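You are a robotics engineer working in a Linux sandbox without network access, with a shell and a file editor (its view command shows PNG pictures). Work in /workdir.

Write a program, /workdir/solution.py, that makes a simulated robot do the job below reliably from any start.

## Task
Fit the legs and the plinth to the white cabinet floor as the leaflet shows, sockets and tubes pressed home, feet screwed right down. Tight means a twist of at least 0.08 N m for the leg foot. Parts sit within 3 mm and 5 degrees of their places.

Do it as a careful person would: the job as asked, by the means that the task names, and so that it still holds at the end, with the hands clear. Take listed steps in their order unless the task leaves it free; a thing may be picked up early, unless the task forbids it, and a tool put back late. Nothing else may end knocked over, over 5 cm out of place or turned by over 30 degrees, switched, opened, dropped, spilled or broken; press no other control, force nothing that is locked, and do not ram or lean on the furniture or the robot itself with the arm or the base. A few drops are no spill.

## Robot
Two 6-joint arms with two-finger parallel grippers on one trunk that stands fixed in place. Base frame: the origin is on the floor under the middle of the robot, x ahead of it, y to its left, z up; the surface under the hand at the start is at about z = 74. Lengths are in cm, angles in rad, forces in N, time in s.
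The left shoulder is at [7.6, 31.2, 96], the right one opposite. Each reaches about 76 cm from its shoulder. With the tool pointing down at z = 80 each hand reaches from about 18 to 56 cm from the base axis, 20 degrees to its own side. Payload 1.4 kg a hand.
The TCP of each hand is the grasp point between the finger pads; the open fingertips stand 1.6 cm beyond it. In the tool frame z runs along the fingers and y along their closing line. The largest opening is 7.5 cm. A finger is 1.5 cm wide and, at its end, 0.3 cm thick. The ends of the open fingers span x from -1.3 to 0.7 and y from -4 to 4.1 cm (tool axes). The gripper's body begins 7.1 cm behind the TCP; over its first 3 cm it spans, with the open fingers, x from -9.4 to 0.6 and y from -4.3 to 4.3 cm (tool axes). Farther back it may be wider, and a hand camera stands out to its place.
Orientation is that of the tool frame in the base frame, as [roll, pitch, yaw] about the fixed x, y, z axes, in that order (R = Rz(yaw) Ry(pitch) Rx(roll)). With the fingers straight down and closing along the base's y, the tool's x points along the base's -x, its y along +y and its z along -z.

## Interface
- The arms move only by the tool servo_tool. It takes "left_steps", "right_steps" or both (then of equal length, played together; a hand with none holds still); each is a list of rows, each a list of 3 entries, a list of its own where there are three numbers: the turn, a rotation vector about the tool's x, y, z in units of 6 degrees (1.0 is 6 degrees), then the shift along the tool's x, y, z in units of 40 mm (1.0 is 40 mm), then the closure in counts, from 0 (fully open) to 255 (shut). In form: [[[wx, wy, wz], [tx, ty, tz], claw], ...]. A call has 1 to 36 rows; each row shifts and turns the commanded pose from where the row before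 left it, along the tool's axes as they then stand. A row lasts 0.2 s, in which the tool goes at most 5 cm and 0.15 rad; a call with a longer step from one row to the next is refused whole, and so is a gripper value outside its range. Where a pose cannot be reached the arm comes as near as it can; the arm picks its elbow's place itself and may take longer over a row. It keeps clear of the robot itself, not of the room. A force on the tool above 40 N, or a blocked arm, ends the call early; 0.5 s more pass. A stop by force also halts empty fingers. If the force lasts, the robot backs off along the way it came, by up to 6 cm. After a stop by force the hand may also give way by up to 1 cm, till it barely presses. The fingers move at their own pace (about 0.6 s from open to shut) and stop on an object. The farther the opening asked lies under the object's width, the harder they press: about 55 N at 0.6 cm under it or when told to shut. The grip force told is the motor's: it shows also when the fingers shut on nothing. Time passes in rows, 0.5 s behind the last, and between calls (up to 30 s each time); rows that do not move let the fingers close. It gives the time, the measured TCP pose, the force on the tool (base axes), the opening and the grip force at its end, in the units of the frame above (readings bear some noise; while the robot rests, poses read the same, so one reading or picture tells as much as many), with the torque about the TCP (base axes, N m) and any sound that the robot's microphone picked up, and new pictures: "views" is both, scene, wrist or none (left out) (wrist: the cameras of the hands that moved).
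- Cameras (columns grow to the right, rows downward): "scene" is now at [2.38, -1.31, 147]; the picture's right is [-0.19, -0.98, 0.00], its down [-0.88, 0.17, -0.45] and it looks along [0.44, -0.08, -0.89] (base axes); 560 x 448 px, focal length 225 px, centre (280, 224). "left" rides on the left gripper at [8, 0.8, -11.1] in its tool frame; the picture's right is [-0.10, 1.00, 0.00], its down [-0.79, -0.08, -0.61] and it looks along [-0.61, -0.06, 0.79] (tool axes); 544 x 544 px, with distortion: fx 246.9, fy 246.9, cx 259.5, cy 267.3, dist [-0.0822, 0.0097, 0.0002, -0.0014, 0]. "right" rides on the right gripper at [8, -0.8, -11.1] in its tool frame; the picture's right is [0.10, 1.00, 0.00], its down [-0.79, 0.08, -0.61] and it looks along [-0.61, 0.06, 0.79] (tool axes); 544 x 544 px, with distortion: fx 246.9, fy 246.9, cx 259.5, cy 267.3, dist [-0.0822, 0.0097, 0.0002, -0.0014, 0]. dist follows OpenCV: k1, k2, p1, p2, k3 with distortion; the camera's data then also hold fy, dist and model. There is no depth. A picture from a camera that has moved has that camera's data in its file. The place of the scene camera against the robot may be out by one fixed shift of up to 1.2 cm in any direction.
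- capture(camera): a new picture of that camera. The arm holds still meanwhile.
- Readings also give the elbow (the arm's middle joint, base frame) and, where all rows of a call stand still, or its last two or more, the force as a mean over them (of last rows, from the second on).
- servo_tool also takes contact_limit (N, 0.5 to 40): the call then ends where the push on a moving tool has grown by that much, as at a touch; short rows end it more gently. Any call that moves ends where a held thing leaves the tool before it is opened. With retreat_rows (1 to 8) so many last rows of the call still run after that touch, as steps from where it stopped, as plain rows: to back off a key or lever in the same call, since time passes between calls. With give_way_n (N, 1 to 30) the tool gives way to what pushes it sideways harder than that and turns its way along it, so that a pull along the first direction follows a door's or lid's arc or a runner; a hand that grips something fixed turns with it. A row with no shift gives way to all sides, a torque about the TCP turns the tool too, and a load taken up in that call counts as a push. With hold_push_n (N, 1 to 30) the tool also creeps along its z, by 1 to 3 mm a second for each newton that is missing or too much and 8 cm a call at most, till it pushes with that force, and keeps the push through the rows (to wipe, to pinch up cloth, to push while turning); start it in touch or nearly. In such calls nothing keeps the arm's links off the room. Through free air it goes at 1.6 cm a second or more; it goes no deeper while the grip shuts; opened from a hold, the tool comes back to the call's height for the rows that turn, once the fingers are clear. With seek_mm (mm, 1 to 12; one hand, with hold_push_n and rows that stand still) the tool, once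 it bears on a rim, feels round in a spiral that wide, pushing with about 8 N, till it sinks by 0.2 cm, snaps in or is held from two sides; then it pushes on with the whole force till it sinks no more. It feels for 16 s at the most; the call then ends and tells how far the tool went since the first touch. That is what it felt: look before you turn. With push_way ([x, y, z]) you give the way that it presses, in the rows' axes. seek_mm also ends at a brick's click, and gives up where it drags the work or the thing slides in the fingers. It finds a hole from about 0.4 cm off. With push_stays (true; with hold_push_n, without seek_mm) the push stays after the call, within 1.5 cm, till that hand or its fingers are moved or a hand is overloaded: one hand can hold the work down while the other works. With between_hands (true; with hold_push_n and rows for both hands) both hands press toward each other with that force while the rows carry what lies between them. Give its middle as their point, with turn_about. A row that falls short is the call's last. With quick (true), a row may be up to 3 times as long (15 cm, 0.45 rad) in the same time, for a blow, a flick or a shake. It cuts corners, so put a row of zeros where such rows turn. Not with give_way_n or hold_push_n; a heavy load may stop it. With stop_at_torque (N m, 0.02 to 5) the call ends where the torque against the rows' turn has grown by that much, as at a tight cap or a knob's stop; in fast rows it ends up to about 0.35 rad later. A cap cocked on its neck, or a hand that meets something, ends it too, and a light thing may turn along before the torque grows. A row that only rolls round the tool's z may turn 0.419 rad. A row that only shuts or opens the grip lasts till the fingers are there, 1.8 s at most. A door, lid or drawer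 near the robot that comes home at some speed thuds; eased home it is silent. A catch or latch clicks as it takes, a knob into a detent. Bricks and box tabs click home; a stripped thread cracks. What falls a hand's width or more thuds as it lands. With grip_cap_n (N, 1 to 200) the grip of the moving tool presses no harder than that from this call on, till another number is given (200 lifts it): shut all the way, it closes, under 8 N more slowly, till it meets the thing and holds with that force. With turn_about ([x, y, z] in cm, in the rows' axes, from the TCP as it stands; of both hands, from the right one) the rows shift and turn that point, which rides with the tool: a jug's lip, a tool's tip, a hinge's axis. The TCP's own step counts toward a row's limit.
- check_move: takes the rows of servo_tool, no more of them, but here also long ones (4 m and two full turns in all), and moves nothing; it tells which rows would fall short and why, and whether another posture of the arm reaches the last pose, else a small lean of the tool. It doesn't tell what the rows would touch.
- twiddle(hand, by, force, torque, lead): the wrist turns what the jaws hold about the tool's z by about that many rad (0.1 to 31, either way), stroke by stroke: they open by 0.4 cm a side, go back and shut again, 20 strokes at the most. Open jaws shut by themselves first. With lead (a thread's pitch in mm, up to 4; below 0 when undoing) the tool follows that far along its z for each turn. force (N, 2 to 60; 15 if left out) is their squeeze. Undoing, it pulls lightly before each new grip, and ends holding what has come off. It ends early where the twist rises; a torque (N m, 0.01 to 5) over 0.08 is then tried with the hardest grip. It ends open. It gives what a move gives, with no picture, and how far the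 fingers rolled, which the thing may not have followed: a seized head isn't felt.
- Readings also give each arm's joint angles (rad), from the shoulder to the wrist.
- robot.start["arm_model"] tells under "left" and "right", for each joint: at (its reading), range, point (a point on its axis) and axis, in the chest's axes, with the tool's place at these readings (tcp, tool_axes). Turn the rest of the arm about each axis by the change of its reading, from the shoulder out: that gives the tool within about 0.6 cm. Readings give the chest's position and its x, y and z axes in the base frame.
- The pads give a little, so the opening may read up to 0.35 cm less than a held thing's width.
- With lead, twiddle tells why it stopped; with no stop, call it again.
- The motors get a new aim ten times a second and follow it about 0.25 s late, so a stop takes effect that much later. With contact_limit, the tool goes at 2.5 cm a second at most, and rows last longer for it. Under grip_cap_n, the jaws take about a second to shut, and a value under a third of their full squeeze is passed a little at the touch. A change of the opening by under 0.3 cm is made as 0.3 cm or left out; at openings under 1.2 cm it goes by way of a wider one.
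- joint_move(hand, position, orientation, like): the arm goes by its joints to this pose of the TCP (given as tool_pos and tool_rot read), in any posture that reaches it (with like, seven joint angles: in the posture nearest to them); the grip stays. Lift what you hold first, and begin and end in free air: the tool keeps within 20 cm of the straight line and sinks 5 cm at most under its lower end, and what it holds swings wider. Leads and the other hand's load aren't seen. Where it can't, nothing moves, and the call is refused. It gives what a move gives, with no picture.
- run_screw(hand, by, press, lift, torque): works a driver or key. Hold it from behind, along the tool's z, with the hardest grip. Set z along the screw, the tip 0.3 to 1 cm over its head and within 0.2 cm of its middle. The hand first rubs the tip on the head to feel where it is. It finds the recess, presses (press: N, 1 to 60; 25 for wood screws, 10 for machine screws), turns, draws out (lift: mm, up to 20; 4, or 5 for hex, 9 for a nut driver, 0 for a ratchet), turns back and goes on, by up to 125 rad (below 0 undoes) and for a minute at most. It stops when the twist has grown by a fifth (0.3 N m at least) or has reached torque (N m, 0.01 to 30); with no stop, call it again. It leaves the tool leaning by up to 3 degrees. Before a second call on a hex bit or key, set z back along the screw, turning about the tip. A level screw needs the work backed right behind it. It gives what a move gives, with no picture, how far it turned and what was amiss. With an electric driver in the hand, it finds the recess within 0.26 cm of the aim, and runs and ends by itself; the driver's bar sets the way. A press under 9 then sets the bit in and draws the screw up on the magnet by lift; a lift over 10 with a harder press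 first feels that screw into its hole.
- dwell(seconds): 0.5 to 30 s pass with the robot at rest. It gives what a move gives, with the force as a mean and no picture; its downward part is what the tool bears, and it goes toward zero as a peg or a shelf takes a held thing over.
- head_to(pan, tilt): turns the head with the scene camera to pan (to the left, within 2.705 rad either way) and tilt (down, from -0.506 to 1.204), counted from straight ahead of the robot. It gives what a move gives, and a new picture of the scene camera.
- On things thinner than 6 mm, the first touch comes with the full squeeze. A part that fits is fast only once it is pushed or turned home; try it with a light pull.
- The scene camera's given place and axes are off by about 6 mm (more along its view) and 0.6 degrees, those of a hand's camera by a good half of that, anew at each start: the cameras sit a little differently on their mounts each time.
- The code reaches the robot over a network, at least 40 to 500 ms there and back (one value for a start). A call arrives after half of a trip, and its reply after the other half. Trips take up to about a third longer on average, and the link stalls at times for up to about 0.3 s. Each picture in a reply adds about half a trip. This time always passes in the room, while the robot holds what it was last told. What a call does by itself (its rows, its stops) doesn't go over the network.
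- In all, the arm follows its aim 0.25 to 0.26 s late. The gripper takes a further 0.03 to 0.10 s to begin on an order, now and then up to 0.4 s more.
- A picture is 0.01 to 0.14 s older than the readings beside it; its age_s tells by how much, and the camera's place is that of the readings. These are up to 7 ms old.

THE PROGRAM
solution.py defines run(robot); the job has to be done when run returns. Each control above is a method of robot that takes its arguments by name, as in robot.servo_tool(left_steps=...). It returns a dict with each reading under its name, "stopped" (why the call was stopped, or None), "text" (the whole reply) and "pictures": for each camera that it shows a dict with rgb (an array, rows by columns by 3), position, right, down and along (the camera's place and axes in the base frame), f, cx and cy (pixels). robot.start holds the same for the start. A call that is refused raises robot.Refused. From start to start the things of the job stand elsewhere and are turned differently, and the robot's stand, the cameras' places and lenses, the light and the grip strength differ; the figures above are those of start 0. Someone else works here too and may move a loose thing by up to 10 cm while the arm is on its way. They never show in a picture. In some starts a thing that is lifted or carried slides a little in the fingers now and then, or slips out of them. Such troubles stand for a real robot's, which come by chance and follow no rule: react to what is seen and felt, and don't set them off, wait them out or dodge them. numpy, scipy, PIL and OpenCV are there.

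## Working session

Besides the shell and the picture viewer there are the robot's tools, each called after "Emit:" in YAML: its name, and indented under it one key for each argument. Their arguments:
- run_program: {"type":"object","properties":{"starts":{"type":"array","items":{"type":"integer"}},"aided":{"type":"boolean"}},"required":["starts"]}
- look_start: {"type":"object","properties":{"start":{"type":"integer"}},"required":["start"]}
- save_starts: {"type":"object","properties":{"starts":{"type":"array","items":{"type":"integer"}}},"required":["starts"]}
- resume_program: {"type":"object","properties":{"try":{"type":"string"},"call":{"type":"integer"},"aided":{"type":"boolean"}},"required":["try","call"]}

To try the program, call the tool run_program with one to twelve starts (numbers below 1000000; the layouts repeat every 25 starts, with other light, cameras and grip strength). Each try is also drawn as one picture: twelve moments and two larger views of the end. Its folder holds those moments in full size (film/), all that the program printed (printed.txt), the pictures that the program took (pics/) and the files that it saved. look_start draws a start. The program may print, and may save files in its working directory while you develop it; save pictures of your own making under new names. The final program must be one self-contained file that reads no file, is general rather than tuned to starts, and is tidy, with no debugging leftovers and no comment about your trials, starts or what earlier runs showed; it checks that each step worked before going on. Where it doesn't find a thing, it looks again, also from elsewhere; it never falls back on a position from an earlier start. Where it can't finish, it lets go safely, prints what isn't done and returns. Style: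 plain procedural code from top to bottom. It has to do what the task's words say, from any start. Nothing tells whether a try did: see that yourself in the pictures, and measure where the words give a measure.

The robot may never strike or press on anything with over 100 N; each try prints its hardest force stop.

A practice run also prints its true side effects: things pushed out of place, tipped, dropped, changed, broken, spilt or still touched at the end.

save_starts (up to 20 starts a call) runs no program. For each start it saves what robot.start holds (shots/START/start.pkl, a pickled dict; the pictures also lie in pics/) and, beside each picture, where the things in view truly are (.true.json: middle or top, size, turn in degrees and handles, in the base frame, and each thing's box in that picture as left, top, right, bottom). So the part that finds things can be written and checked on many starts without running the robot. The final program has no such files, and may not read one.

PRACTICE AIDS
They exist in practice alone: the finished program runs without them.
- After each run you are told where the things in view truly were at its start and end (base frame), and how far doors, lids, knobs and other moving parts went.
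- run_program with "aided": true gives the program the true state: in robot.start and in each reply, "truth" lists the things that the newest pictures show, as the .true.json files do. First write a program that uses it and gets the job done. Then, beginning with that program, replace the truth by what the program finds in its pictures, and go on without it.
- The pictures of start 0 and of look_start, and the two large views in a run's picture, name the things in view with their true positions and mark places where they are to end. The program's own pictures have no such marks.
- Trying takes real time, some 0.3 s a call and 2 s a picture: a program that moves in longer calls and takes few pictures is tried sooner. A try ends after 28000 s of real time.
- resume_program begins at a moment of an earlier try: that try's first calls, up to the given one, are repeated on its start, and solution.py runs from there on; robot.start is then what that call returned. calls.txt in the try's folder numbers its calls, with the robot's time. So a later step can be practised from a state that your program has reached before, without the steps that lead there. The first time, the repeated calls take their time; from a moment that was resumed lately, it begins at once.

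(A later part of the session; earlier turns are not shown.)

Emit:
run_program:
  starts: [132,133,139,130,141,144,137,136]
  aided: true

```text
start 132: the program ran to its end; ended at 3245 s after 1007 calls; force stops 0; side effects: none; picture: runs/050_start132/film.png
truly, at the start (base frame, cm): plinth clip middle [55.3, -69.0, 75.7], turned 0.0 degrees; plinth clip middle [74.2, -49.5, 75.7], turned -155.0 degrees; plinth board middle [54.0, -55.6, 78.9], turned -180.0 degrees; leg socket middle [38.0, 13.6, 75.6], turned 56.0 degrees; leg tube middle [74.5, 10.4, 75.6], turned -141.0 degrees; leg foot middle [61.0, -42.5, 75.7], turned 86.0 degrees; leg socket middle [45.7, 30.8, 75.6], turned -40.0 degrees; leg tube middle [63.6, 10.8, 75.6], turned 154.0 degrees; leg foot middle [38.3, -33.3, 75.7], turned -8.0 degrees; leg socket middle [48.1, 9.1, 75.6], turned -107.0 degrees; leg tube middle [80.6, 20.4, 75.6], turned 112.0 degrees; leg foot middle [36.5, -17.1, 75.7], turned -10.0 degrees; leg socket middle [47.2, 20.3, 75.6], turned -93.0 degrees; leg tube middle [56.5, 29.7, 75.6], turned 178.0 degrees; leg foot middle [36.1, -47.5, 75.7], turned -141.0 degrees; cabinet floor middle [54.5, -14.0, 74.9], turned -90.0 degrees
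truly, at the end (base frame, cm): plinth clip middle [60.3, -24.5, 79.7], turned -90.0 degrees; plinth clip middle [60.3, -3.5, 79.7], turned -90.0 degrees; plinth board middle [63.5, -13.9, 80.7], turned -90.0 degrees; leg socket middle [59.7, -24.5, 76.4], turned 0.0 degrees; leg tube middle [46.0, -24.5, 80.4], turned 7.0 degrees; leg foot middle [46.0, -24.5, 84.2], turned 82.0 degrees; leg socket middle [46.0, -3.5, 76.5], turned 180.0 degrees; leg tube middle [59.7, -24.5, 80.4], turned 111.0 degrees; leg foot middle [46.0, -3.5, 84.2], turned 179.0 degrees; leg socket middle [59.7, -3.5, 76.5], turned -90.0 degrees; leg tube middle [46.0, -3.5, 80.4], turned 86.0 degrees; leg foot middle [59.7, -3.5, 84.2], turned 15.0 degrees; leg socket middle [46.0, -24.5, 76.5], turned 180.0 degrees; leg tube middle [59.7, -3.5, 80.4], turned 126.0 degrees; leg foot middle [59.7, -24.5, 84.1], turned -137.0 degrees

start 133: the program ran to its end; ended at 2114 s after 739 calls; force stops 2, the hardest at 43 N; side effects: unit foot2 on the floor; picture: runs/050_start133/film.png
truly, at the start (base frame, cm): plinth clip middle [63.1, -35.3, 75.7], turned 90.0 degrees; plinth clip middle [62.9, -26.3, 75.7], turned 127.0 degrees; plinth board middle [44.0, -45.6, 78.9], turned -180.0 degrees; leg socket middle [29.8, 17.3, 75.6], turned 36.0 degrees; leg tube middle [66.0, 16.1, 75.6], turned -74.0 degrees; leg foot middle [47.0, -39.8, 75.7], turned 53.0 degrees; leg socket middle [31.1, 31.5, 75.6], turned -39.0 degrees; leg tube middle [56.4, 22.4, 75.6], turned 90.0 degrees; leg foot middle [26.0, -24.4, 75.7], turned -161.0 degrees; leg socket middle [40.8, 15.6, 75.6], turned 10.0 degrees; leg tube middle [43.0, 24.6, 75.6], turned 27.0 degrees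; leg foot middle [32.9, -41.7, 75.7], turned -25.0 degrees; leg socket middle [44.6, 40.6, 75.6], turned 50.0 degrees; leg tube middle [55.0, 31.7, 75.6], turned -173.0 degrees; leg foot middle [59.9, -52.2, 75.7], turned 155.0 degrees; cabinet floor middle [44.5, -4.0, 74.9], turned -90.0 degrees
truly, at the end (base frame, cm): plinth clip middle [50.4, 6.5, 79.7], turned -90.0 degrees; plinth clip middle [50.3, -14.5, 79.7], turned -90.0 degrees; plinth board middle [40.9, -58.0, 78.9], turned -180.0 degrees; leg socket middle [49.7, -14.5, 76.5], turned 180.0 degrees; leg tube middle [36.0, -14.5, 80.4], turned 73.0 degrees; leg foot middle [49.7, -14.5, 84.2], turned 168.0 degrees; leg socket middle [36.0, 6.5, 76.4], turned -90.0 degrees; leg tube middle [49.7, 6.5, 80.4], turned -43.0 degrees; leg foot middle [36.0, -14.5, 84.2], turned 17.0 degrees; leg socket middle [49.7, 6.5, 76.4], turned 0.0 degrees; leg tube middle [49.7, -14.5, 80.4], turned -73.0 degrees; leg socket middle [36.0, -14.5, 76.5], turned -90.0 degrees; leg tube middle [36.0, 6.5, 80.4], turned -48.0 degrees; leg foot middle [49.7, 6.5, 84.1], turned -145.0 degrees; cabinet floor middle [44.5, -4.0, 74.9], turned -90.0 degrees

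start 139: the program ran to its end; ended at 2193 s after 810 calls; force stops 0; side effects: none; picture: runs/050_start139/film.png
truly, at the start (base frame, cm): plinth clip middle [67.8, -16.4, 75.7], turned -8.0 degrees; plinth clip middle [55.4, -46.7, 75.7], turned 28.0 degrees; plinth board middle [49.0, -55.6, 78.9], turned -180.0 degrees; leg socket middle [33.3, 10.6, 75.6], turned 25.0 degrees; leg tube middle [53.0, 8.0, 75.6], turned -180.0 degrees; leg foot middle [63.3, -36.7, 75.7], turned 1.0 degrees; leg socket middle [39.7, 24.7, 75.6], turned 112.0 degrees; leg tube middle [57.6, 16.3, 78.2], turned -94.0 degrees; leg socket middle [42.7, 6.5, 75.6], turned -170.0 degrees; leg tube middle [64.6, 10.6, 75.6], turned -174.0 degrees; leg foot middle [31.4, -24.6, 75.7], turned 48.0 degrees; leg socket middle [51.8, 24.6, 75.6], turned 33.0 degrees; leg tube middle [64.0, 22.1, 75.6], turned -71.0 degrees; leg foot middle [66.5, -46.8, 75.7], turned -14.0 degrees; cabinet floor middle [49.5, -14.0, 74.9], turned -90.0 degrees
truly, at the end (base frame, cm): plinth clip middle [55.3, -24.6, 79.7], turned -90.0 degrees; plinth clip middle [55.4, -3.6, 79.8], turned -90.0 degrees; plinth board middle [58.6, -14.1, 80.7], turned -90.0 degrees; leg socket middle [54.6, -24.5, 76.4], turned 0.0 degrees; leg tube middle [54.7, -3.5, 80.4], turned 124.0 degrees; leg foot middle [54.7, -3.5, 84.1], turned -11.0 degrees; leg socket middle [54.7, -3.5, 76.4], turned 0.0 degrees; leg tube middle [54.6, -24.5, 80.4], turned -82.0 degrees; leg foot middle [40.9, -24.6, 84.2], turned -95.0 degrees; leg socket middle [40.9, -24.5, 76.5], turned 90.0 degrees; leg tube middle [40.9, -24.5, 80.4], turned -95.0 degrees; leg foot middle [54.6, -24.5, 84.1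], turned -73.0 degrees; leg socket middle [41.0, -3.5, 76.5], turned 0.0 degrees; leg tube middle [41.0, -3.5, 80.4], turned 174.0 degrees; leg foot middle [41.0, -3.5, 84.2], turned -7.0 degrees

start 130: the program ran to its end; ended at 2199 s after 861 calls; force stops 1, the hardest at 41 N; side effects: none; picture: runs/050_start130/film.png
truly, at the start (base frame, cm): plinth clip middle [46.8, -32.1, 75.7], turned -156.0 degrees; plinth clip middle [56.6, -40.9, 75.7], turned 79.0 degrees; plinth board middle [44.0, -50.6, 78.9], turned -180.0 degrees; leg socket middle [28.0, 15.8, 75.6], turned -1.0 degrees; leg tube middle [62.7, 14.4, 75.6], turned 20.0 degrees; leg foot middle [62.8, -13.0, 75.7], turned -116.0 degrees; leg socket middle [30.0, 29.9, 75.6], turned -78.0 degrees; leg tube middle [51.5, 19.0, 78.2], turned -106.0 degrees; leg foot middle [29.0, -58.8, 75.7], turned 140.0 degrees; leg socket middle [40.8, 18.1, 75.6], turned 1.0 degrees; leg tube middle [58.7, 22.6, 75.6], turned 133.0 degrees; leg foot middle [27.2, -41.2, 75.7], turned 125.0 degrees; leg socket middle [46.8, 28.9, 75.6], turned -52.0 degrees; leg tube middle [63.4, 31.0, 75.6], turned 150.0 degrees; leg foot middle [38.2, -61.6, 75.7], turned 57.0 degrees; cabinet floor middle [44.5, -9.0, 74.9], turned -90.0 degrees
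truly, at the end (base frame, cm): plinth clip middle [50.3, -19.6, 79.7], turned -90.0 degrees; plinth clip middle [50.4, 1.4, 79.7], turned -90.0 degrees; plinth board middle [53.6, -9.0, 80.7], turned -90.0 degrees; leg socket middle [49.7, -19.5, 76.5], turned 180.0 degrees; leg tube middle [49.7, 1.5, 80.4], turned 75.0 degrees; leg foot middle [36.0, -19.5, 84.2], turned -128.0 degrees; leg socket middle [49.7, 1.5, 76.4], turned -90.0 degrees; leg tube middle [49.7, -19.6, 80.4], turned -107.0 degrees; leg foot middle [49.7, 1.5, 84.1], turned 159.0 degrees; leg socket middle [36.0, 1.5, 76.5], turned 0.0 degrees; leg tube middle [36.0, -19.5, 80.4], turned -81.0 degrees; leg foot middle [36.0, 1.5, 84.2], turned -16.0 degrees; leg socket middle [36.0, -19.5, 76.5], turned 180.0 degrees; leg tube middle [36.0, 1.5, 80.4], turned -72.0 degrees; leg foot middle [49.7, -19.6, 84.2], turned 127.0 degrees

start 141: the program ran to its end; ended at 2927 s after 1150 calls; force stops 0; side effects: none; picture: runs/050_start141/film.png
truly, at the start (base frame, cm): plinth clip middle [57.7, -36.9, 75.7], turned 148.0 degrees; plinth clip middle [77.2, -39.4, 75.7], turned -82.0 degrees; plinth board middle [54.0, -55.6, 78.9], turned -180.0 degrees; leg socket middle [42.4, 10.3, 75.6], turned 149.0 degrees; leg tube middle [69.7, 7.6, 75.6], turned -18.0 degrees; leg foot middle [50.4, -38.6, 76.5], turned -90.0 degrees; leg socket middle [40.5, 22.5, 75.6], turned -159.0 degrees; leg tube middle [72.3, 21.2, 75.6], turned 78.0 degrees; leg foot middle [36.0, -12.4, 75.7], turned -106.0 degrees; leg socket middle [57.6, 6.9, 75.6], turned -120.0 degrees; leg tube middle [54.7, 19.5, 75.6], turned -167.0 degrees; leg foot middle [36.5, -35.5, 75.7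], turned -171.0 degrees; leg socket middle [49.4, 27.5, 75.6], turned 176.0 degrees; leg foot middle [56.0, -48.1, 75.7], turned 108.0 degrees
truly, at the end (base frame, cm): plinth clip middle [60.2, -24.5, 79.8], turned -90.0 degrees; plinth clip middle [60.3, -3.4, 79.7], turned -90.0 degrees; plinth board middle [63.4, -14.0, 80.7], turned -90.0 degrees; leg socket middle [59.7, -24.4, 76.6], turned 90.0 degrees; leg tube middle [46.0, -24.4, 80.4], turned -95.0 degrees; leg foot middle [46.0, -3.4, 84.1], turned -60.0 degrees; leg socket middle [46.0, -24.4, 76.5], turned -180.0 degrees; leg tube middle [46.0, -3.4, 80.4], turned -73.0 degrees; leg foot middle [59.4, -24.4, 84.2], turned -98.0 degrees; leg socket middle [46.0, -3.5, 76.4], turned -180.0 degrees; leg tube middle [59.6, -24.4, 80.5], turned 131.0 degrees; leg foot middle [46.0, -24.4, 84.2], turned 120.0 degrees; leg socket middle [59.7, -3.4, 76.4], turned 90.0 degrees; leg tube middle [59.7, -3.4, 80.4], turned 142.0 degrees; leg foot middle [59.7, -3.4, 84.1], turned 129.0 degrees

start 144: the program ran to its end; ended at 2303 s after 882 calls; force stops 0; side effects: none; picture: runs/050_start144/film.png
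truly, at the start (base frame, cm): plinth clip middle [65.6, -37.7, 75.7], turned 1.0 degrees; plinth clip middle [79.5, -37.9, 75.7], turned 46.0 degrees; plinth board middle [54.0, -55.6, 78.9], turned -180.0 degrees; leg socket middle [40.3, 10.9, 75.6], turned -122.0 degrees; leg tube middle [69.9, 6.6, 75.6], turned 141.0 degrees; leg foot middle [51.3, -32.8, 75.7], turned -2.0 degrees; leg socket middle [42.3, 30.2, 75.6], turned -156.0 degrees; leg tube middle [62.0, 16.6, 78.2], turned -90.0 degrees; leg foot middle [34.0, -12.1, 75.7], turned -115.0 degrees; leg socket middle [53.5, 9.1, 75.6], turned 66.0 degrees; leg tube middle [61.1, 28.9, 75.6], turned -79.0 degrees; leg foot middle [34.3, -32.6, 75.7], turned 134.0 degrees; leg socket middle [53.4, 21.4, 75.6], turned 69.0 degrees; leg tube middle [80.5, 28.1, 75.6], turned 48.0 degrees; leg foot middle [35.2, -44.8, 75.7], turned 90.0 degrees; cabinet floor middle [54.5, -14.0, 74.9], turned -90.0 degrees
truly, at the end (base frame, cm): plinth clip middle [60.3, -24.5, 79.7], turned -90.0 degrees; plinth clip middle [60.2, -3.5, 79.7], turned -90.0 degrees; plinth board middle [63.4, -13.8, 80.7], turned -90.0 degrees; leg socket middle [59.6, -24.5, 76.4], turned 180.0 degrees; leg tube middle [45.9, -24.5, 80.4], turned -114.0 degrees; leg foot middle [46.0, -3.5, 84.2], turned 0.0 degrees; leg socket middle [45.9, -24.5, 76.5], turned 90.0 degrees; leg tube middle [59.6, -24.5, 80.4], turned -106.0 degrees; leg foot middle [59.6, -24.5, 84.1], turned -110.0 degrees; leg socket middle [59.7, -3.5, 76.5], turned 90.0 degrees; leg tube middle [59.7, -3.5, 80.4], turned -179.0 degrees; leg foot middle [45.9, -24.5, 84.2], turned -143.0 degrees; leg socket middle [46.0, -3.5, 76.5], turned 180.0 degrees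; leg tube middle [46.0, -3.5, 80.4], turned -105.0 degrees; leg foot middle [59.6, -3.5, 84.2], turned 111.0 degrees

start 137: the program ran to its end; ended at 1734 s after 646 calls; force stops 0; side effects: none; picture: runs/050_start137/film.png
truly, at the start (base frame, cm): plinth clip middle [24.0, -69.2, 75.7], turned -102.0 degrees; plinth clip middle [53.8, -50.0, 75.7], turned -2.0 degrees; plinth board middle [39.0, -60.6, 78.9], turned -180.0 degrees; leg socket middle [23.7, 10.1, 75.6], turned 55.0 degrees; leg tube middle [49.9, 6.0, 75.6], turned -160.0 degrees; leg foot middle [45.1, -39.1, 75.7], turned 79.0 degrees; leg socket middle [27.2, 27.0, 75.6], turned -30.0 degrees; leg tube middle [51.0, 14.0, 75.6], turned 13.0 degrees; leg socket middle [37.7, 4.6, 75.6], turned -177.0 degrees; leg tube middle [60.4, 22.8, 75.6], turned -167.0 degrees; leg foot middle [32.9, -38.5, 75.7], turned -140.0 degrees; leg socket middle [43.8, 24.1, 75.6], turned 106.0 degrees; leg tube middle [46.0, 32.4, 75.6], turned 24.0 degrees; leg foot middle [22.4, -24.5, 75.7], turned 86.0 degrees; cabinet floor middle [39.5, -19.0, 74.9], turned -90.0 degrees
truly, at the end (base frame, cm): plinth clip middle [45.4, -29.5, 79.7], turned -90.0 degrees; plinth clip middle [45.4, -8.6, 79.7], turned -100.0 degrees; plinth board middle [39.0, -60.6, 78.9], turned -180.0 degrees; leg socket middle [44.7, -8.5, 76.5], turned 0.0 degrees; leg tube middle [31.0, -29.5, 80.4], turned -131.0 degrees; leg foot middle [44.6, -29.5, 84.1], turned 166.0 degrees; leg socket middle [31.0, -8.5, 76.5], turned -90.0 degrees; leg tube middle [44.6, -29.5, 80.4], turned -106.0 degrees; leg foot middle [31.0, -29.6, 84.2], turned 103.0 degrees; leg socket middle [44.6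, -29.5, 76.4], turned 0.0 degrees; leg tube middle [31.0, -8.5, 80.4], turned 54.0 degrees; leg foot middle [39.1, -36.7, 75.7], turned -56.0 degrees; leg socket middle [30.9, -29.5, 76.5], turned 0.0 degrees; leg tube middle [44.7, -8.5, 80.4], turned 75.0 degrees; leg foot middle [44.7, -8.5, 84.2], turned -165.0 degrees; cabinet floor middle [39.5, -19.0, 74.9], turned -90.0 degrees

start 136: the program ran to its end; ended at 2311 s after 839 calls; force stops 0; side effects: none; picture: runs/050_start136/film.png
truly, at the start (base frame, cm): plinth clip middle [56.5, -36.4, 75.7], turned 70.0 degrees; plinth clip middle [32.0, -29.4, 75.7], turned 28.0 degrees; plinth board middle [49.0, -45.6, 78.9], turned -180.0 degrees; leg socket middle [39.9, 25.9, 75.6], turned -52.0 degrees; leg tube middle [77.6, 21.1, 75.6], turned -9.0 degrees; leg foot middle [45.4, -28.6, 76.5], turned -90.0 degrees; leg socket middle [43.3, 42.8, 75.6], turned -140.0 degrees; leg tube middle [62.9, 21.1, 75.6], turned 125.0 degrees; leg foot middle [32.0, -38.2, 75.7], turned 61.0 degrees; leg socket middle [44.9, 16.4, 75.6], turned 16.0 degrees; leg tube middle [63.1, 31.3, 75.6], turned 113.0 degrees; leg foot middle [29.3, -12.4, 75.7], turned 157.0 degrees; leg socket middle [52.8, 35.4, 75.6], turned 112.0 degrees; leg tube middle [67.0, 42.3, 75.6], turned 148.0 degrees; leg foot middle [32.0, -21.6, 75.7], turned -76.0 degrees; cabinet floor middle [49.5, -4.0, 74.9], turned -90.0 degrees
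truly, at the end (base frame, cm): plinth clip middle [55.3, 6.5, 79.7], turned -90.0 degrees; plinth clip middle [55.4, -14.5, 79.7], turned -90.0 degrees; plinth board middle [58.5, -4.0, 80.7], turned -89.0 degrees; leg socket middle [41.0, 6.5, 76.5], turned -90.0 degrees; leg tube middle [54.7, 6.5, 80.4], turned 91.0 degrees; leg foot middle [41.0, 6.5, 84.2], turned 150.0 degrees; leg socket middle [41.0, -14.5, 76.4], turned 90.0 degrees; leg tube middle [54.7, -14.5, 80.4], turned -93.0 degrees; leg foot middle [41.0, -14.5, 84.1], turned -44.0 degrees; leg socket middle [54.7, -14.5, 76.4], turned 0.0 degrees; leg tube middle [41.0, -14.5, 80.4], turned 67.0 degrees; leg foot middle [54.7, 6.5, 84.2], turned 123.0 degrees; leg socket middle [54.7, 6.5, 76.5], turned 90.0 degrees; leg tube middle [41.0, 6.5, 80.4], turned -62.0 degrees; leg foot middle [54.7, -14.5, 84.1], turned -72.0 degrees
```

```bash
cd /workdir; cat sb.sh lg.sh; ./sb.sh 050 | cut -c1-220 | head -90
```

```text
#!/bin/bash
# setbacks of a run, condensed
for d in `ls -d runs/$1* | sort -V`; do echo "== $d"; [ -f $d/log.txt ] && grep -E "Setback|Not done|All parts|Error|SURVEY v[0-9]{1,2} " $d/log.txt | sed -E 's/Setback with (leg |plinth )?//; s/; the commanded.*//; s/a move was stopped: //; s/(SURVEY.*\]) \[\(.*/\1/; s/(Not done: [^,]*).*/\1/' | uniq -c -f2 | sed -E 's/^ +1 /  /; s/ +/ /g' | cut -c1-${W:-150}; done
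#!/bin/bash
# lg.sh RUN from to : log lines between calls
awk -v a=$2 -v b=$3 '$1>=a && $1<=b' runs/$1/log.txt | sed -E 's/ +/ /g; s/-0\.0\b/0/g; s/\b0\.0\b/0/g; s/; the commanded.*//; s/Setback with/SB/' | cut -c1-${W:-170} | grep -vE "${X:-^$}"
== runs/050_start130
 39 146 SURVEY v18 [4, 4, 2, 4, 1] mouth [2.53 2.26 2.54 2.75]
 120 320 socket 3: the leg socket has not gone home
 816 2060 board 1: exercise 1
 861 2199 All parts are fitted.
== runs/050_start132
 39 165 SURVEY v18 [4, 4, 2, 4, 1] mouth [2.9 1.5 0.25 2.72]
 195 636 SURVEY v47 [0, 2, 2, 4, 1] mouth [ 0.25 -2.27]
 202 666 tube 3: something is in the way of the fingers
 234 794 SURVEY v58 [0, 2, 2, 4, 1] mouth [0.49 2.25]
 250 848 SURVEY v63 [0, 2, 2, 4, 1] mouth [ 0.49 -1.27]
 314 1044 SURVEY v78 [0, 2, 2, 4, 1] mouth [ 0.5 -1.06]
 349 1145 SURVEY v88 [0, 2, 2, 4, 1] mouth [0.5 1.04]
 389 1270 SURVEY v99 [0, 1, 2, 4, 1] mouth [-1.8]
 1007 3245 All parts are fitted.
== runs/050_start133
 41 161 SURVEY v19 [4, 4, 2, 4, 1] mouth [0.59 2.14 2.88 0.4 ]
 130 378 tube 2: the leg tube is not where it was
 148 432 SURVEY v42 [0, 3, 2, 4, 1] mouth [3.02 4.48 1.1 ]
 2 595 1672 foot 4: there is no leg foot that can be taken
 604 1692 foot 4: a move was stopped in row 4 (right hand): the force on the tool passed its limit at 43 N (the readings are from after the stop)
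 2 646 1820 foot 4: something is in the way of the fingers
 662 1850 foot 4: a move was stopped in row 2 (right hand): the force on the tool passed its limit at 40 N (the readings are from after the stop)
 3 685 1925 foot 4: there is no leg foot that can be taken
 if DEV.calls > DEV.limit or DEV.setbacks > DEV.most: raise RuntimeError('dev limit')
 RuntimeError: dev limit
== runs/050_start136
 39 155 SURVEY v18 [4, 4, 2, 4, 1] mouth [1.7 2.24 3.27 2.42]
 790 2149 board 1: exercise 2
 839 2311 All parts are fitted.
== runs/050_start137
 39 151 SURVEY v18 [4, 4, 2, 4, 1] mouth [4.5 1.52 2.45 5.32]
 62 207 socket 2: the leg socket is not where it was
 69 227 SURVEY v24 [3, 4, 2, 4, 1] mouth [4.5 1.52 2.45 5.32]
 91 279 socket 3: the fingers missed the leg socket
 101 307 SURVEY v31 [2, 4, 2, 4, 1] mouth [4.5 1.52 2.45 5.32]
 582 1538 foot 4: a move was stopped in row 7 (right hand): the held thing left the tool
 7 592 1557 foot 4: there is no leg foot that can be taken
 if DEV.calls > DEV.limit or DEV.setbacks > DEV.most: raise RuntimeError('dev limit')
 RuntimeError: dev limit
== runs/050_start139
 43 168 SURVEY v20 [4, 4, 2, 4, 1] mouth [ 1.65 -0.6 3.78 0.38]
 63 220 socket 2: the leg socket is not where it was
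 197 528 tube 2: the leg tube has not gone home
 291 750 tube 4: the leg tube does not sit right
 767 2058 board 1: exercise 2
 810 2193 All parts are fitted.
== runs/050_start141
 37 147 SURVEY v17 [4, 4, 2, 4, 1] mouth [-0. 3.61 -0. 2.74]
 250 660 tube 3: the leg tube does not sit on its seat
 283 764 SURVEY v59 [0, 1, 2, 4, 1] mouth [3.66]
 349 921 SURVEY v70 [0, 0, 1, 4, 1] mouth []
 365 966 SURVEY v75 [0, 0, 1, 4, 1] mouth []
 383 1017 SURVEY v80 [0, 0, 1, 4, 1] mouth []
 2 770 1924 foot 3: the leg foot does not go onto its seat
 1107 2792 board 1: exercise 1
 1150 2927 All parts are fitted.
== runs/050_start144
 49 180 SURVEY v22 [4, 4, 2, 4, 1] mouth [ 0.03 1.03 6.14 -0. ]
 251 645 SURVEY v57 [0, 1, 2, 4, 1] mouth [1.21]
 273 696 SURVEY v63 [0, 1, 2, 4, 1] mouth [4.59]
 294 750 SURVEY v69 [0, 1, 2, 4, 1] mouth [2.4]
 369 924 SURVEY v82 [0, 0, 1, 4, 1] mouth []
 387 970 SURVEY v87 [0, 0, 1, 4, 1] mouth []
 406 1020 SURVEY v92 [0, 0, 1, 4, 1] mouth []
 857 2240 board 1: the plinth does not hang in its place
 882 2303 All parts are fitted.
```

```bash
cd /workdir; W=210 ./lg.sh 050_start133 1 45 | tail -8; echo ....; grep -n "take\|SURVEY\|Setback\|drag\|STOP\|DETOUR" runs/050_start133/log.txt | awk '$2>=330' | sed -E 's/ +/ /g' | cut -c1-230
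```

```text
 33 114 closer [[12, 22, 2], [20, 24, 2], [-5, 27, 2], [6, 35, 2]]
 41 161 SURVEY v19 [4, 4, 2, 4, 1] mouth [0.59 2.14 2.88 0.4 ] [('blo', -8.0, -28.0), ('lea', 27.0, -11.0), ('rac', 0, -41.0)] [-21.49 -64.69]
 41 161 take leg socket [-15. 21. 2.] right slant 0 moves 1 cost 9
 45 179 close v20 0.77 cover 0.90 cal 4 0.97 2 [1.1 -1.1 0 | 0 0 0.3] <0.1 -0.1 -0.8 y36 t0/0>
....
147: 332 851 take leg foot [ 2. -36. 2.] right slant 10 moves 1 cost 7
164: 397 1064 take leg foot [ 15. -48. 2.] right slant 45 moves 1 cost 9
187: 488 1334 take leg foot [-18. -20. 2.] right slant 17 moves 2 cost 14
191: 501 1369 take leg foot [-8. 0. 3.] right slant 43 moves 1 cost 7
193: 504 1379 take leg foot [-8. -0. 3.] right slant 39 moves 1 cost 8
212: 578 1616 drag leg foot [-12. -38. 2.] by [-4. -0.] turn 0 slant 18 opening 0.0 cost 22
216: 586 1649 dragged <-25.4 2.4 -0.9 y-42 t56/61>
218: 595 1672 SURVEY v119 [0, 0, 0, 1, 1] mouth [] [('blo', -8.0, -28.0), ('lea', 27.0, -11.0), ('rac', -0.0, -41.0)] [-21.49 -64.69]
219: 595 1672 Setback with leg foot 4: there is no leg foot that can be taken
220: 597 1678 Setback with leg foot 4: there is no leg foot that can be taken
221: 599 1681 take leg foot [-12. -38. 2.] right slant 35 moves 2 cost 131
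223: 603 1691 STOP 5 stopped in row 4 (right hand): the force on the tool passed its limit at 43 N (the readings are from after the stop)
224: 604 1692 Setback with leg foot 4: a move was stopped in row 4 (right hand): the force on the tool passed its limit at 43 N (the readings are from after the stop); the commanded pose is now the measured one
225: 627 1770 SURVEY v129 [0, 0, 0, 1, 1] mouth [] [('blo', -8.0, -28.0), ('lea', 27.0, -11.0), ('rac', -0.0, -41.0)] [-21.49 -64.69]
226: 627 1770 take plinth board [ -0. -42. 5.] right slant 0 moves 1 cost 6
232: 642 1810 take leg foot [-12. -37. 2.] right slant 21 moves 1 cost 15
234: 646 1820 Setback with leg foot 4: something is in the way of the fingers
235: 648 1824 take leg foot [-12. -38. 2.] right slant 15 moves 1 cost 18
237: 652 1833 Setback with leg foot 4: something is in the way of the fingers
238: 654 1837 take leg foot [-12. -37. 2.] right slant 34 moves 1 cost 18
242: 661 1849 STOP 4 stopped in row 2 (right hand): the force on the tool passed its limit at 40 N (the readings are from after the stop)
244: 662 1850 Setback with leg foot 4: a move was stopped in row 2 (right hand): the force on the tool passed its limit at 40 N (the readings are from after the stop); the commanded pose is now the measured one
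246: 685 1925 SURVEY v143 [0, 0, 0, 0, 1] mouth [] [('blo', -8.0, -28.0), ('lea', 27.0, -11.0), ('rac', -0.0, -41.0)] [-21.49 -64.69]
247: 685 1925 Setback with leg foot 4: there is no leg foot that can be taken
248: 693 1944 SURVEY v146 [0, 0, 0, 0, 1] mouth [] [('blo', -8.0, -28.0), ('lea', 27.0, -11.0), ('rac', -0.0, -41.0)] [-21.49 -64.69]
251: 712 2016 SURVEY v154 [0, 0, 0, 0, 1] mouth [] [('blo', -8.0, -28.0), ('lea', 27.0, -11.0), ('rac', -0.0, -41.0)] [-21.49 -64.69]
252: 712 2016 Setback with leg foot 4: there is no leg foot that can be taken
253: 720 2048 SURVEY v157 [0, 0, 0, 0, 1] mouth [] [('blo', -8.0, -28.0), ('lea', 27.0, -11.0), ('rac', -0.0, -41.0)] [-21.49 -64.69]
257: 739 2114 SURVEY v165 [0, 0, 0, 0, 1] mouth [] [('blo', -8.0, -28.0), ('lea', 27.0, -11.0), ('rac', -0.0, -41.0)] [-21.49 -64.69]
258: 739 2114 Setback with leg foot 4: there is no leg foot that can be taken
```

```bash
cd /workdir; W=230 ./lg.sh 050_start137 565 700
```

```text
 566 1501 v103 shut [1.4 0.5 1.2 4.64 15.6 end [-0.3 6.2 -1.8 | 1.2 -0.4 2.4] 4.64 0.42 122 z 8.52 0.71 <0.7 0.5 0.2 y103 t1/0>
 571 1515 v104 shut [-0.2 -0.5 -1.5 4.68 15.1 end [0.7 -4.8 -2.6 | -1.3 -0.5 1.3] 4.64 0.27 50 z 8.37 0.74 <-0.2 0.5 -1.3 y103 t1/0>
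 572 1516 take leg foot [ -7. -19. 2.] right slant 25 moves 1 cost 13
 575 1526 close v105 0.72 cover 0.97 cal 0 0.76 16 [0.4 0.4 0 | 2.4 -1.6 -0.3] <0.2 1.0 0.5 y-140 t58/55>
 578 1533 shut 4.64 [0.2 0.7 0.5 | -0.1 0.2 -0.1]
 581 1537 heard: thud
 581 1537 STOP 24 stopped in row 7 (right hand): the held thing left the tool
 582 1538 SB leg foot 4: a move was stopped in row 7 (right hand): the held thing left the tool
 592 1557 SURVEY v109 [0, 0, 0, 1, 1] mouth [] [('blo', -8.0, -29.0), ('lea', 22.0, -5.0), ('rac', -1.0, -41.0)] [-20.62 -64.01]
 592 1557 SB leg foot 4: there is no leg foot that can be taken
 594 1565 SB leg foot 4: there is no leg foot that can be taken
 617 1638 SURVEY v118 [0, 0, 0, 1, 1] mouth [] [('blo', -8.0, -29.0), ('lea', 22.0, -5.0), ('rac', -1.0, -41.0)] [-20.62 -64.01]
 617 1638 SB leg foot 4: there is no leg foot that can be taken
 619 1646 SB leg foot 4: there is no leg foot that can be taken
 621 1653 SB leg foot 4: there is no leg foot that can be taken
 644 1725 SURVEY v127 [0, 0, 0, 1, 1] mouth [] [('blo', -8.0, -29.0), ('lea', 22.0, -5.0), ('rac', -1.0, -41.0)] [-20.62 -64.01]
 644 1725 SB leg foot 4: there is no leg foot that can be taken
 646 1734 SB leg foot 4: there is no leg foot that can be taken
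 647 1734 Traceback (most recent call last):
```

View /workdir/runs/050_start133/film.png

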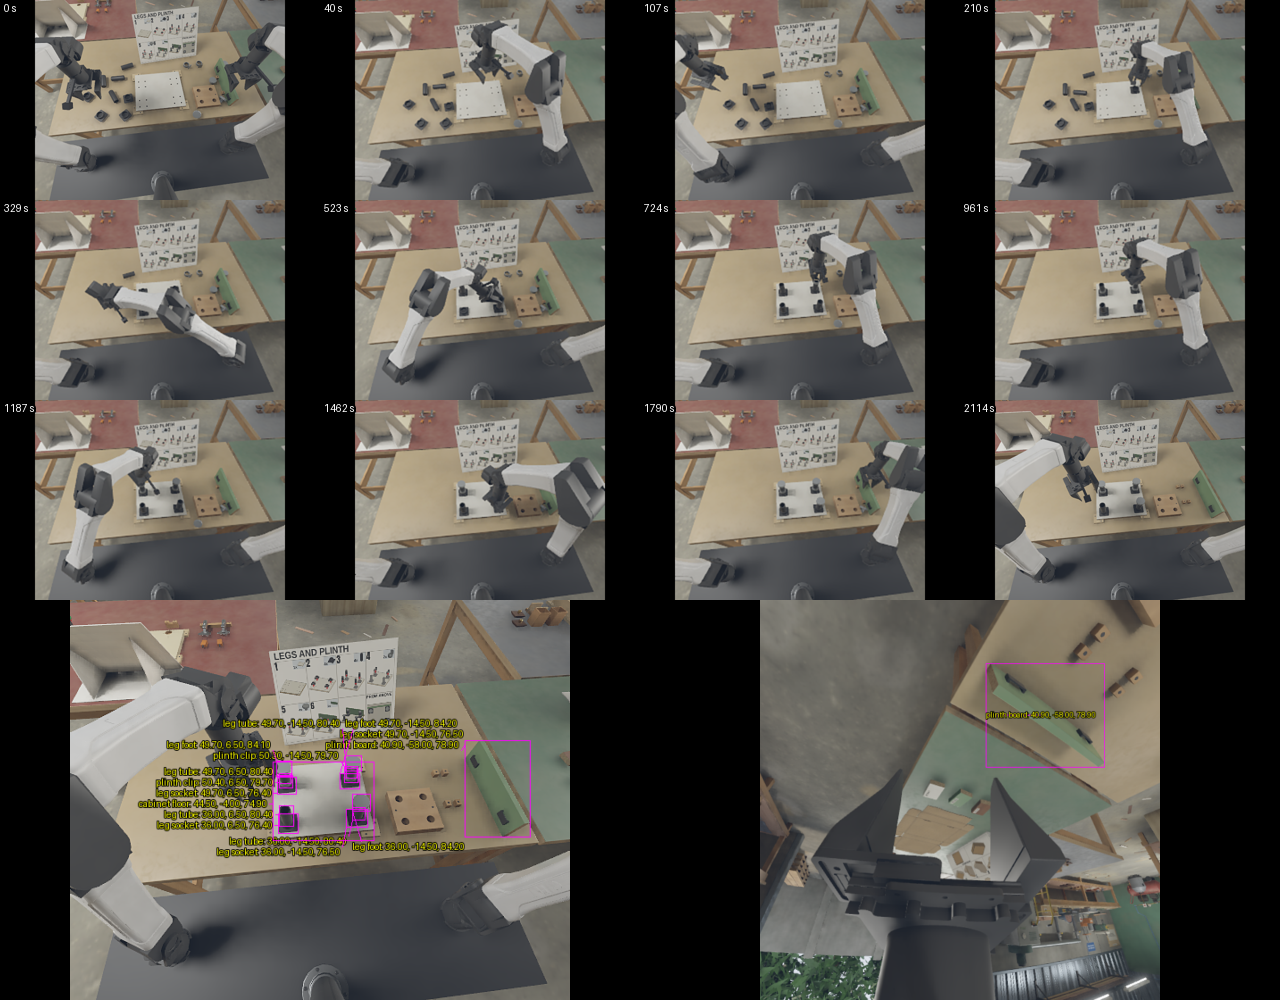

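```bash
cd /workdir; cat zv.py | head -30; echo ----; cat why.py | head -40; echo ----; cat diag.py | head -40; W=230 ./lg.sh 050_start133 572 662
```

```text
from off import *
# zv.py RUN half n n n : zoom on the TCP
ims=[]
for n in sys.argv[3:]:
    v=getview(sys.argv[1],int(n));w=zoom(v,spot(v.tool,[0,0,2]),float(sys.argv[2]),400,.7)
    cv2.putText(w.im,f"{n} c{v.d['call']} {v.d['tag']}",(5,16),0,.5,(0,0,255));ims.append(w.im)
montage(ims,4 if len(ims)>6 or len(ims)==4 else min(3,len(ims)),'v/a.png')
----
exec(open('off.py').read())
def why(k,P,th,rise,fit=False):
    L=[];c=reach_costs(k,P,rise)
    for a,arm in enumerate(job.arms):
        p,g=np.nonzero(np.isfinite(c[:,a]))
        if not len(p): continue
        T=P[p]@k.grasps.poses[g]
        G=np.minimum(*(arm_gaps(arm,posture(arm,shift(l*Z)@T,-.1),k.grasps.widths[g]+1,th) for l in (0,HOVER)));b=G.min(0).argmax();f=G.min(0)>.08
        sl=lean(T@DOWN)/DEG
        L.append('%s n%d free%d slants %s best s%.0f %s'%(arm.name,len(p),f.sum(),(sl[f].min().round(),sl[f].max().round()) if f.any() else '',sl[b],[(th[i].kind.name.split()[-1],round(float(G[i,b]),2)) for i in np.flatnonzero(G[:,b]<.4)]))
    return ' ; '.join(L).replace('np.float64','')
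if __name__=='__main__':
    getview(sys.argv[1],int(sys.argv[2]));k=globals()[sys.argv[3]];leg=int(sys.argv[4])
    for a in job.arms: a.shunned=[];print(a.name,a.errors[:6]/DEG,spot(shoulder_pose(a)))
    print('goal',why(k,seats(k,leg)[:1],all_but(None),k.entry+2))
    for t in loose(k): print(middle(t).round(),t.pose[:3,2],'r%.0f'%min(norm((middle(t)-spot(a.shoulder))[:2]) for a in job.arms),'cost %.0f'%plan_carry(t,seats(k,leg)).cost,why(k,t.pose[None],all_but(t)+[t],HOVER))
    print(np.unique(spot(way_stations(t),k.middle).round()[:,:2],axis=0).tolist())
----
import sys
from mock import *
def why(t):
    k=t.kind;th=all_but(t)+[t];L=[]
    c=reach_costs(k,t.pose[None],HOVER)[0]
    for arm,row in zip(job.arms,c):
        ok=np.isfinite(row)
        if not ok.any(): continue
        T=t.pose@k.grasps.poses[ok]
        g=np.minimum(*(arm_gaps(arm,posture(arm,shift(l*Z)@T,-.1),k.grasps.widths[ok]+1,th) for l in (0,HOVER)))
        b=g.min(0).argmax()
        L.append('%s n%d free%d best s%.0f %s'%(arm.name,ok.sum(),(g.min(0)>.08).sum(),lean(T[b]@DOWN)/DEG,[(th[i].kind.name.split()[-1],round(float(g[i,b]),1)) for i in np.flatnonzero(g[:,b]<.3)]))
    t0=time.time();d=plan_drag(t)
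    L.append('drag %.0f %.0fs'%(d.cost,time.time()-t0)+(' s%.0f tilt%.0f %s tip %s'%(lean(d.start@DOWN)/DEG,np.arcsin(d.start[2,1])/DEG,d.stroke.round(),(spot(d.start,1.6*Z)-middle(t)*[1,1,0]).round(1)) if d.cost<np.inf else ''))
    return L
for s in [int(a) for a in sys.argv[1:]] or range(25):
    F=setup(s);t0=time.time();o=[]
    for k in SMALL_PARTS:
        for leg in range(k.count):
            if not loose(k): continue
            p=min((plan_carry(t,seats(k,leg)) for t in loose(k)),key=lambda p:p.cost);t=p.thing;o.append('%.0f'%p.cost)
            if p.cost>TOUCH_COST:
                builtins.print(s,k.name,leg,'%.0f'%p.cost,(middle(t)+F).round()[:2],round(lean(t.pose)/DEG),'r %.1f'%min(norm((middle(t)-spot(a.shoulder))[:2]) for a in job.arms),why(t),flush=True)
            t.pose,t.seat=seats(k,leg)[0],leg
    builtins.print(s,*o,'%.0fs'%(time.time()-t0),flush=True)
 572 1601 v113 shut [-0.5 0.4 -1.5 4.7 14.1 end [0.3 0 -2.7 | -0.8 -0.6 1.6] 4.6 0.3 50 z 8.46 0.77 <-0.3 -0.2 -0.4 y17 t0/0>
 577 1614 v114 shut [0.9 0.4 -0.3 4.7 13.9 end [-4.6 7.6 -2.8 | 0.7 0.6 2.5] 4.6 0.28 79 z 8.47 0.77 <-0.3 0 -0.3 y17 t0/0>
 578 1616 drag leg foot [-12. -38. 2.] by [-4. -0.] turn 0 slant 18 opening 0 cost 22
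 580 1635 close v115 0.71 cover 0.95 cal 0 0.85 1 [0.4 -0.1 0 | 2.3 2.0 0.7] <0.9 0.7 -0.9 y-25 t58/61>
 582 1640 landed [0.1 -0.3 1.8 | 0.1 0.2 -0.1] [-0.2 0.55 0.48 0.38 -0.31 0. ]
 583 1642 pinched 0
 586 1649 dragged <-25.4 2.4 -0.9 y-42 t56/61>
 586 1649 clear by 5 [-0.19 -0.16 -0.16 -0.16 0.46 1.45]
 595 1672 SURVEY v119 [0, 0, 0, 1, 1] mouth [] [('blo', -8.0, -28.0), ('lea', 27.0, -11.0), ('rac', 0, -41.0)] [-21.49 -64.69]
 595 1672 SB leg foot 4: there is no leg foot that can be taken
 597 1678 SB leg foot 4: there is no leg foot that can be taken
 599 1681 take leg foot [-12. -38. 2.] right slant 35 moves 2 cost 131
 601 1687 close v120 0.72 cover 0.76 cal 0 0.00 0 [1.1 0.4 0 | 0.2 0.4 0.4] <1.3 0.4 -0.3 y-64 t58/58>
 603 1691 STOP 5 stopped in row 4 (right hand): the force on the tool passed its limit at 43 N (the readings are from after the stop)
 604 1692 SB leg foot 4: a move was stopped in row 4 (right hand): the force on the tool passed its limit at 43 N (the readings are from after the stop)
 627 1770 SURVEY v129 [0, 0, 0, 1, 1] mouth [] [('blo', -8.0, -28.0), ('lea', 27.0, -11.0), ('rac', 0, -41.0)] [-21.49 -64.69]
 627 1770 take plinth board [ -0. -42. 5.] right slant 0 moves 1 cost 6
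 630 1784 close v130 0.56 cover 0.71 cal 0 0.89 1 [-0.4 0.6 -0.1 | 0 0 0.4] <0.6 -0.4 -0.1 y-180 t0/0>
 633 1792 short [0.9 -0.2 3.1 | -0.1 0 -0.1]
 635 1795 shut 1.48 [0.2 -0.1 -0.4 | -0.1 0 0]
 638 1801 in hand v131 cal 0 0.88 0 0.58 0.76 0.68 ('[-0.2 1.0 -28.1 | 0.8 -1.5 -0.3]', '<1.4 0.7 0 y179 t1/2>')
 638 1801 hover slant 0 v131 q [-0.65 0.88 -0.56 1.2 -0.04 -0.56]
 642 1810 take leg foot [-12. -37. 2.] right slant 21 moves 1 cost 15
 644 1815 close v132 0.67 cover 0.94 cal 0 0.00 0 [-1.8 -2.8 0 | -0.9 0.2 2.8] <0.6 -0.1 -0.1 y-64 t58/58>
 646 1820 SB leg foot 4: something is in the way of the fingers
 648 1824 take leg foot [-12. -38. 2.] right slant 15 moves 1 cost 18
 650 1828 close v133 0.65 cover 0.90 cal 0 0.00 0 [0.7 1.5 0 | -0.1 0.2 -0.6] <1.2 1.2 -0.1 y-64 t58/58>
 652 1833 SB leg foot 4: something is in the way of the fingers
 654 1837 take leg foot [-12. -37. 2.] right slant 34 moves 1 cost 18
 656 1840 close v134 0.66 cover 0.95 cal 0 0.91 0 [-0.3 -1.1 0 | 0.1 0.3 0.5] <1.1 0.2 -0.2 y-64 t58/58>
 658 1846 short [0.7 1.1 15.7 | 0.3 0 0.2]
 659 1847 short [0.3 0.7 14.4 | 1.0 -0.2 -0.2]
 661 1849 STOP 4 stopped in row 2 (right hand): the force on the tool passed its limit at 40 N (the readings are from after the stop)
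 662 1850 heard: thud
 662 1850 SB leg foot 4: a move was stopped in row 2 (right hand): the force on the tool passed its limit at 40 N (the readings are from after the stop)
```

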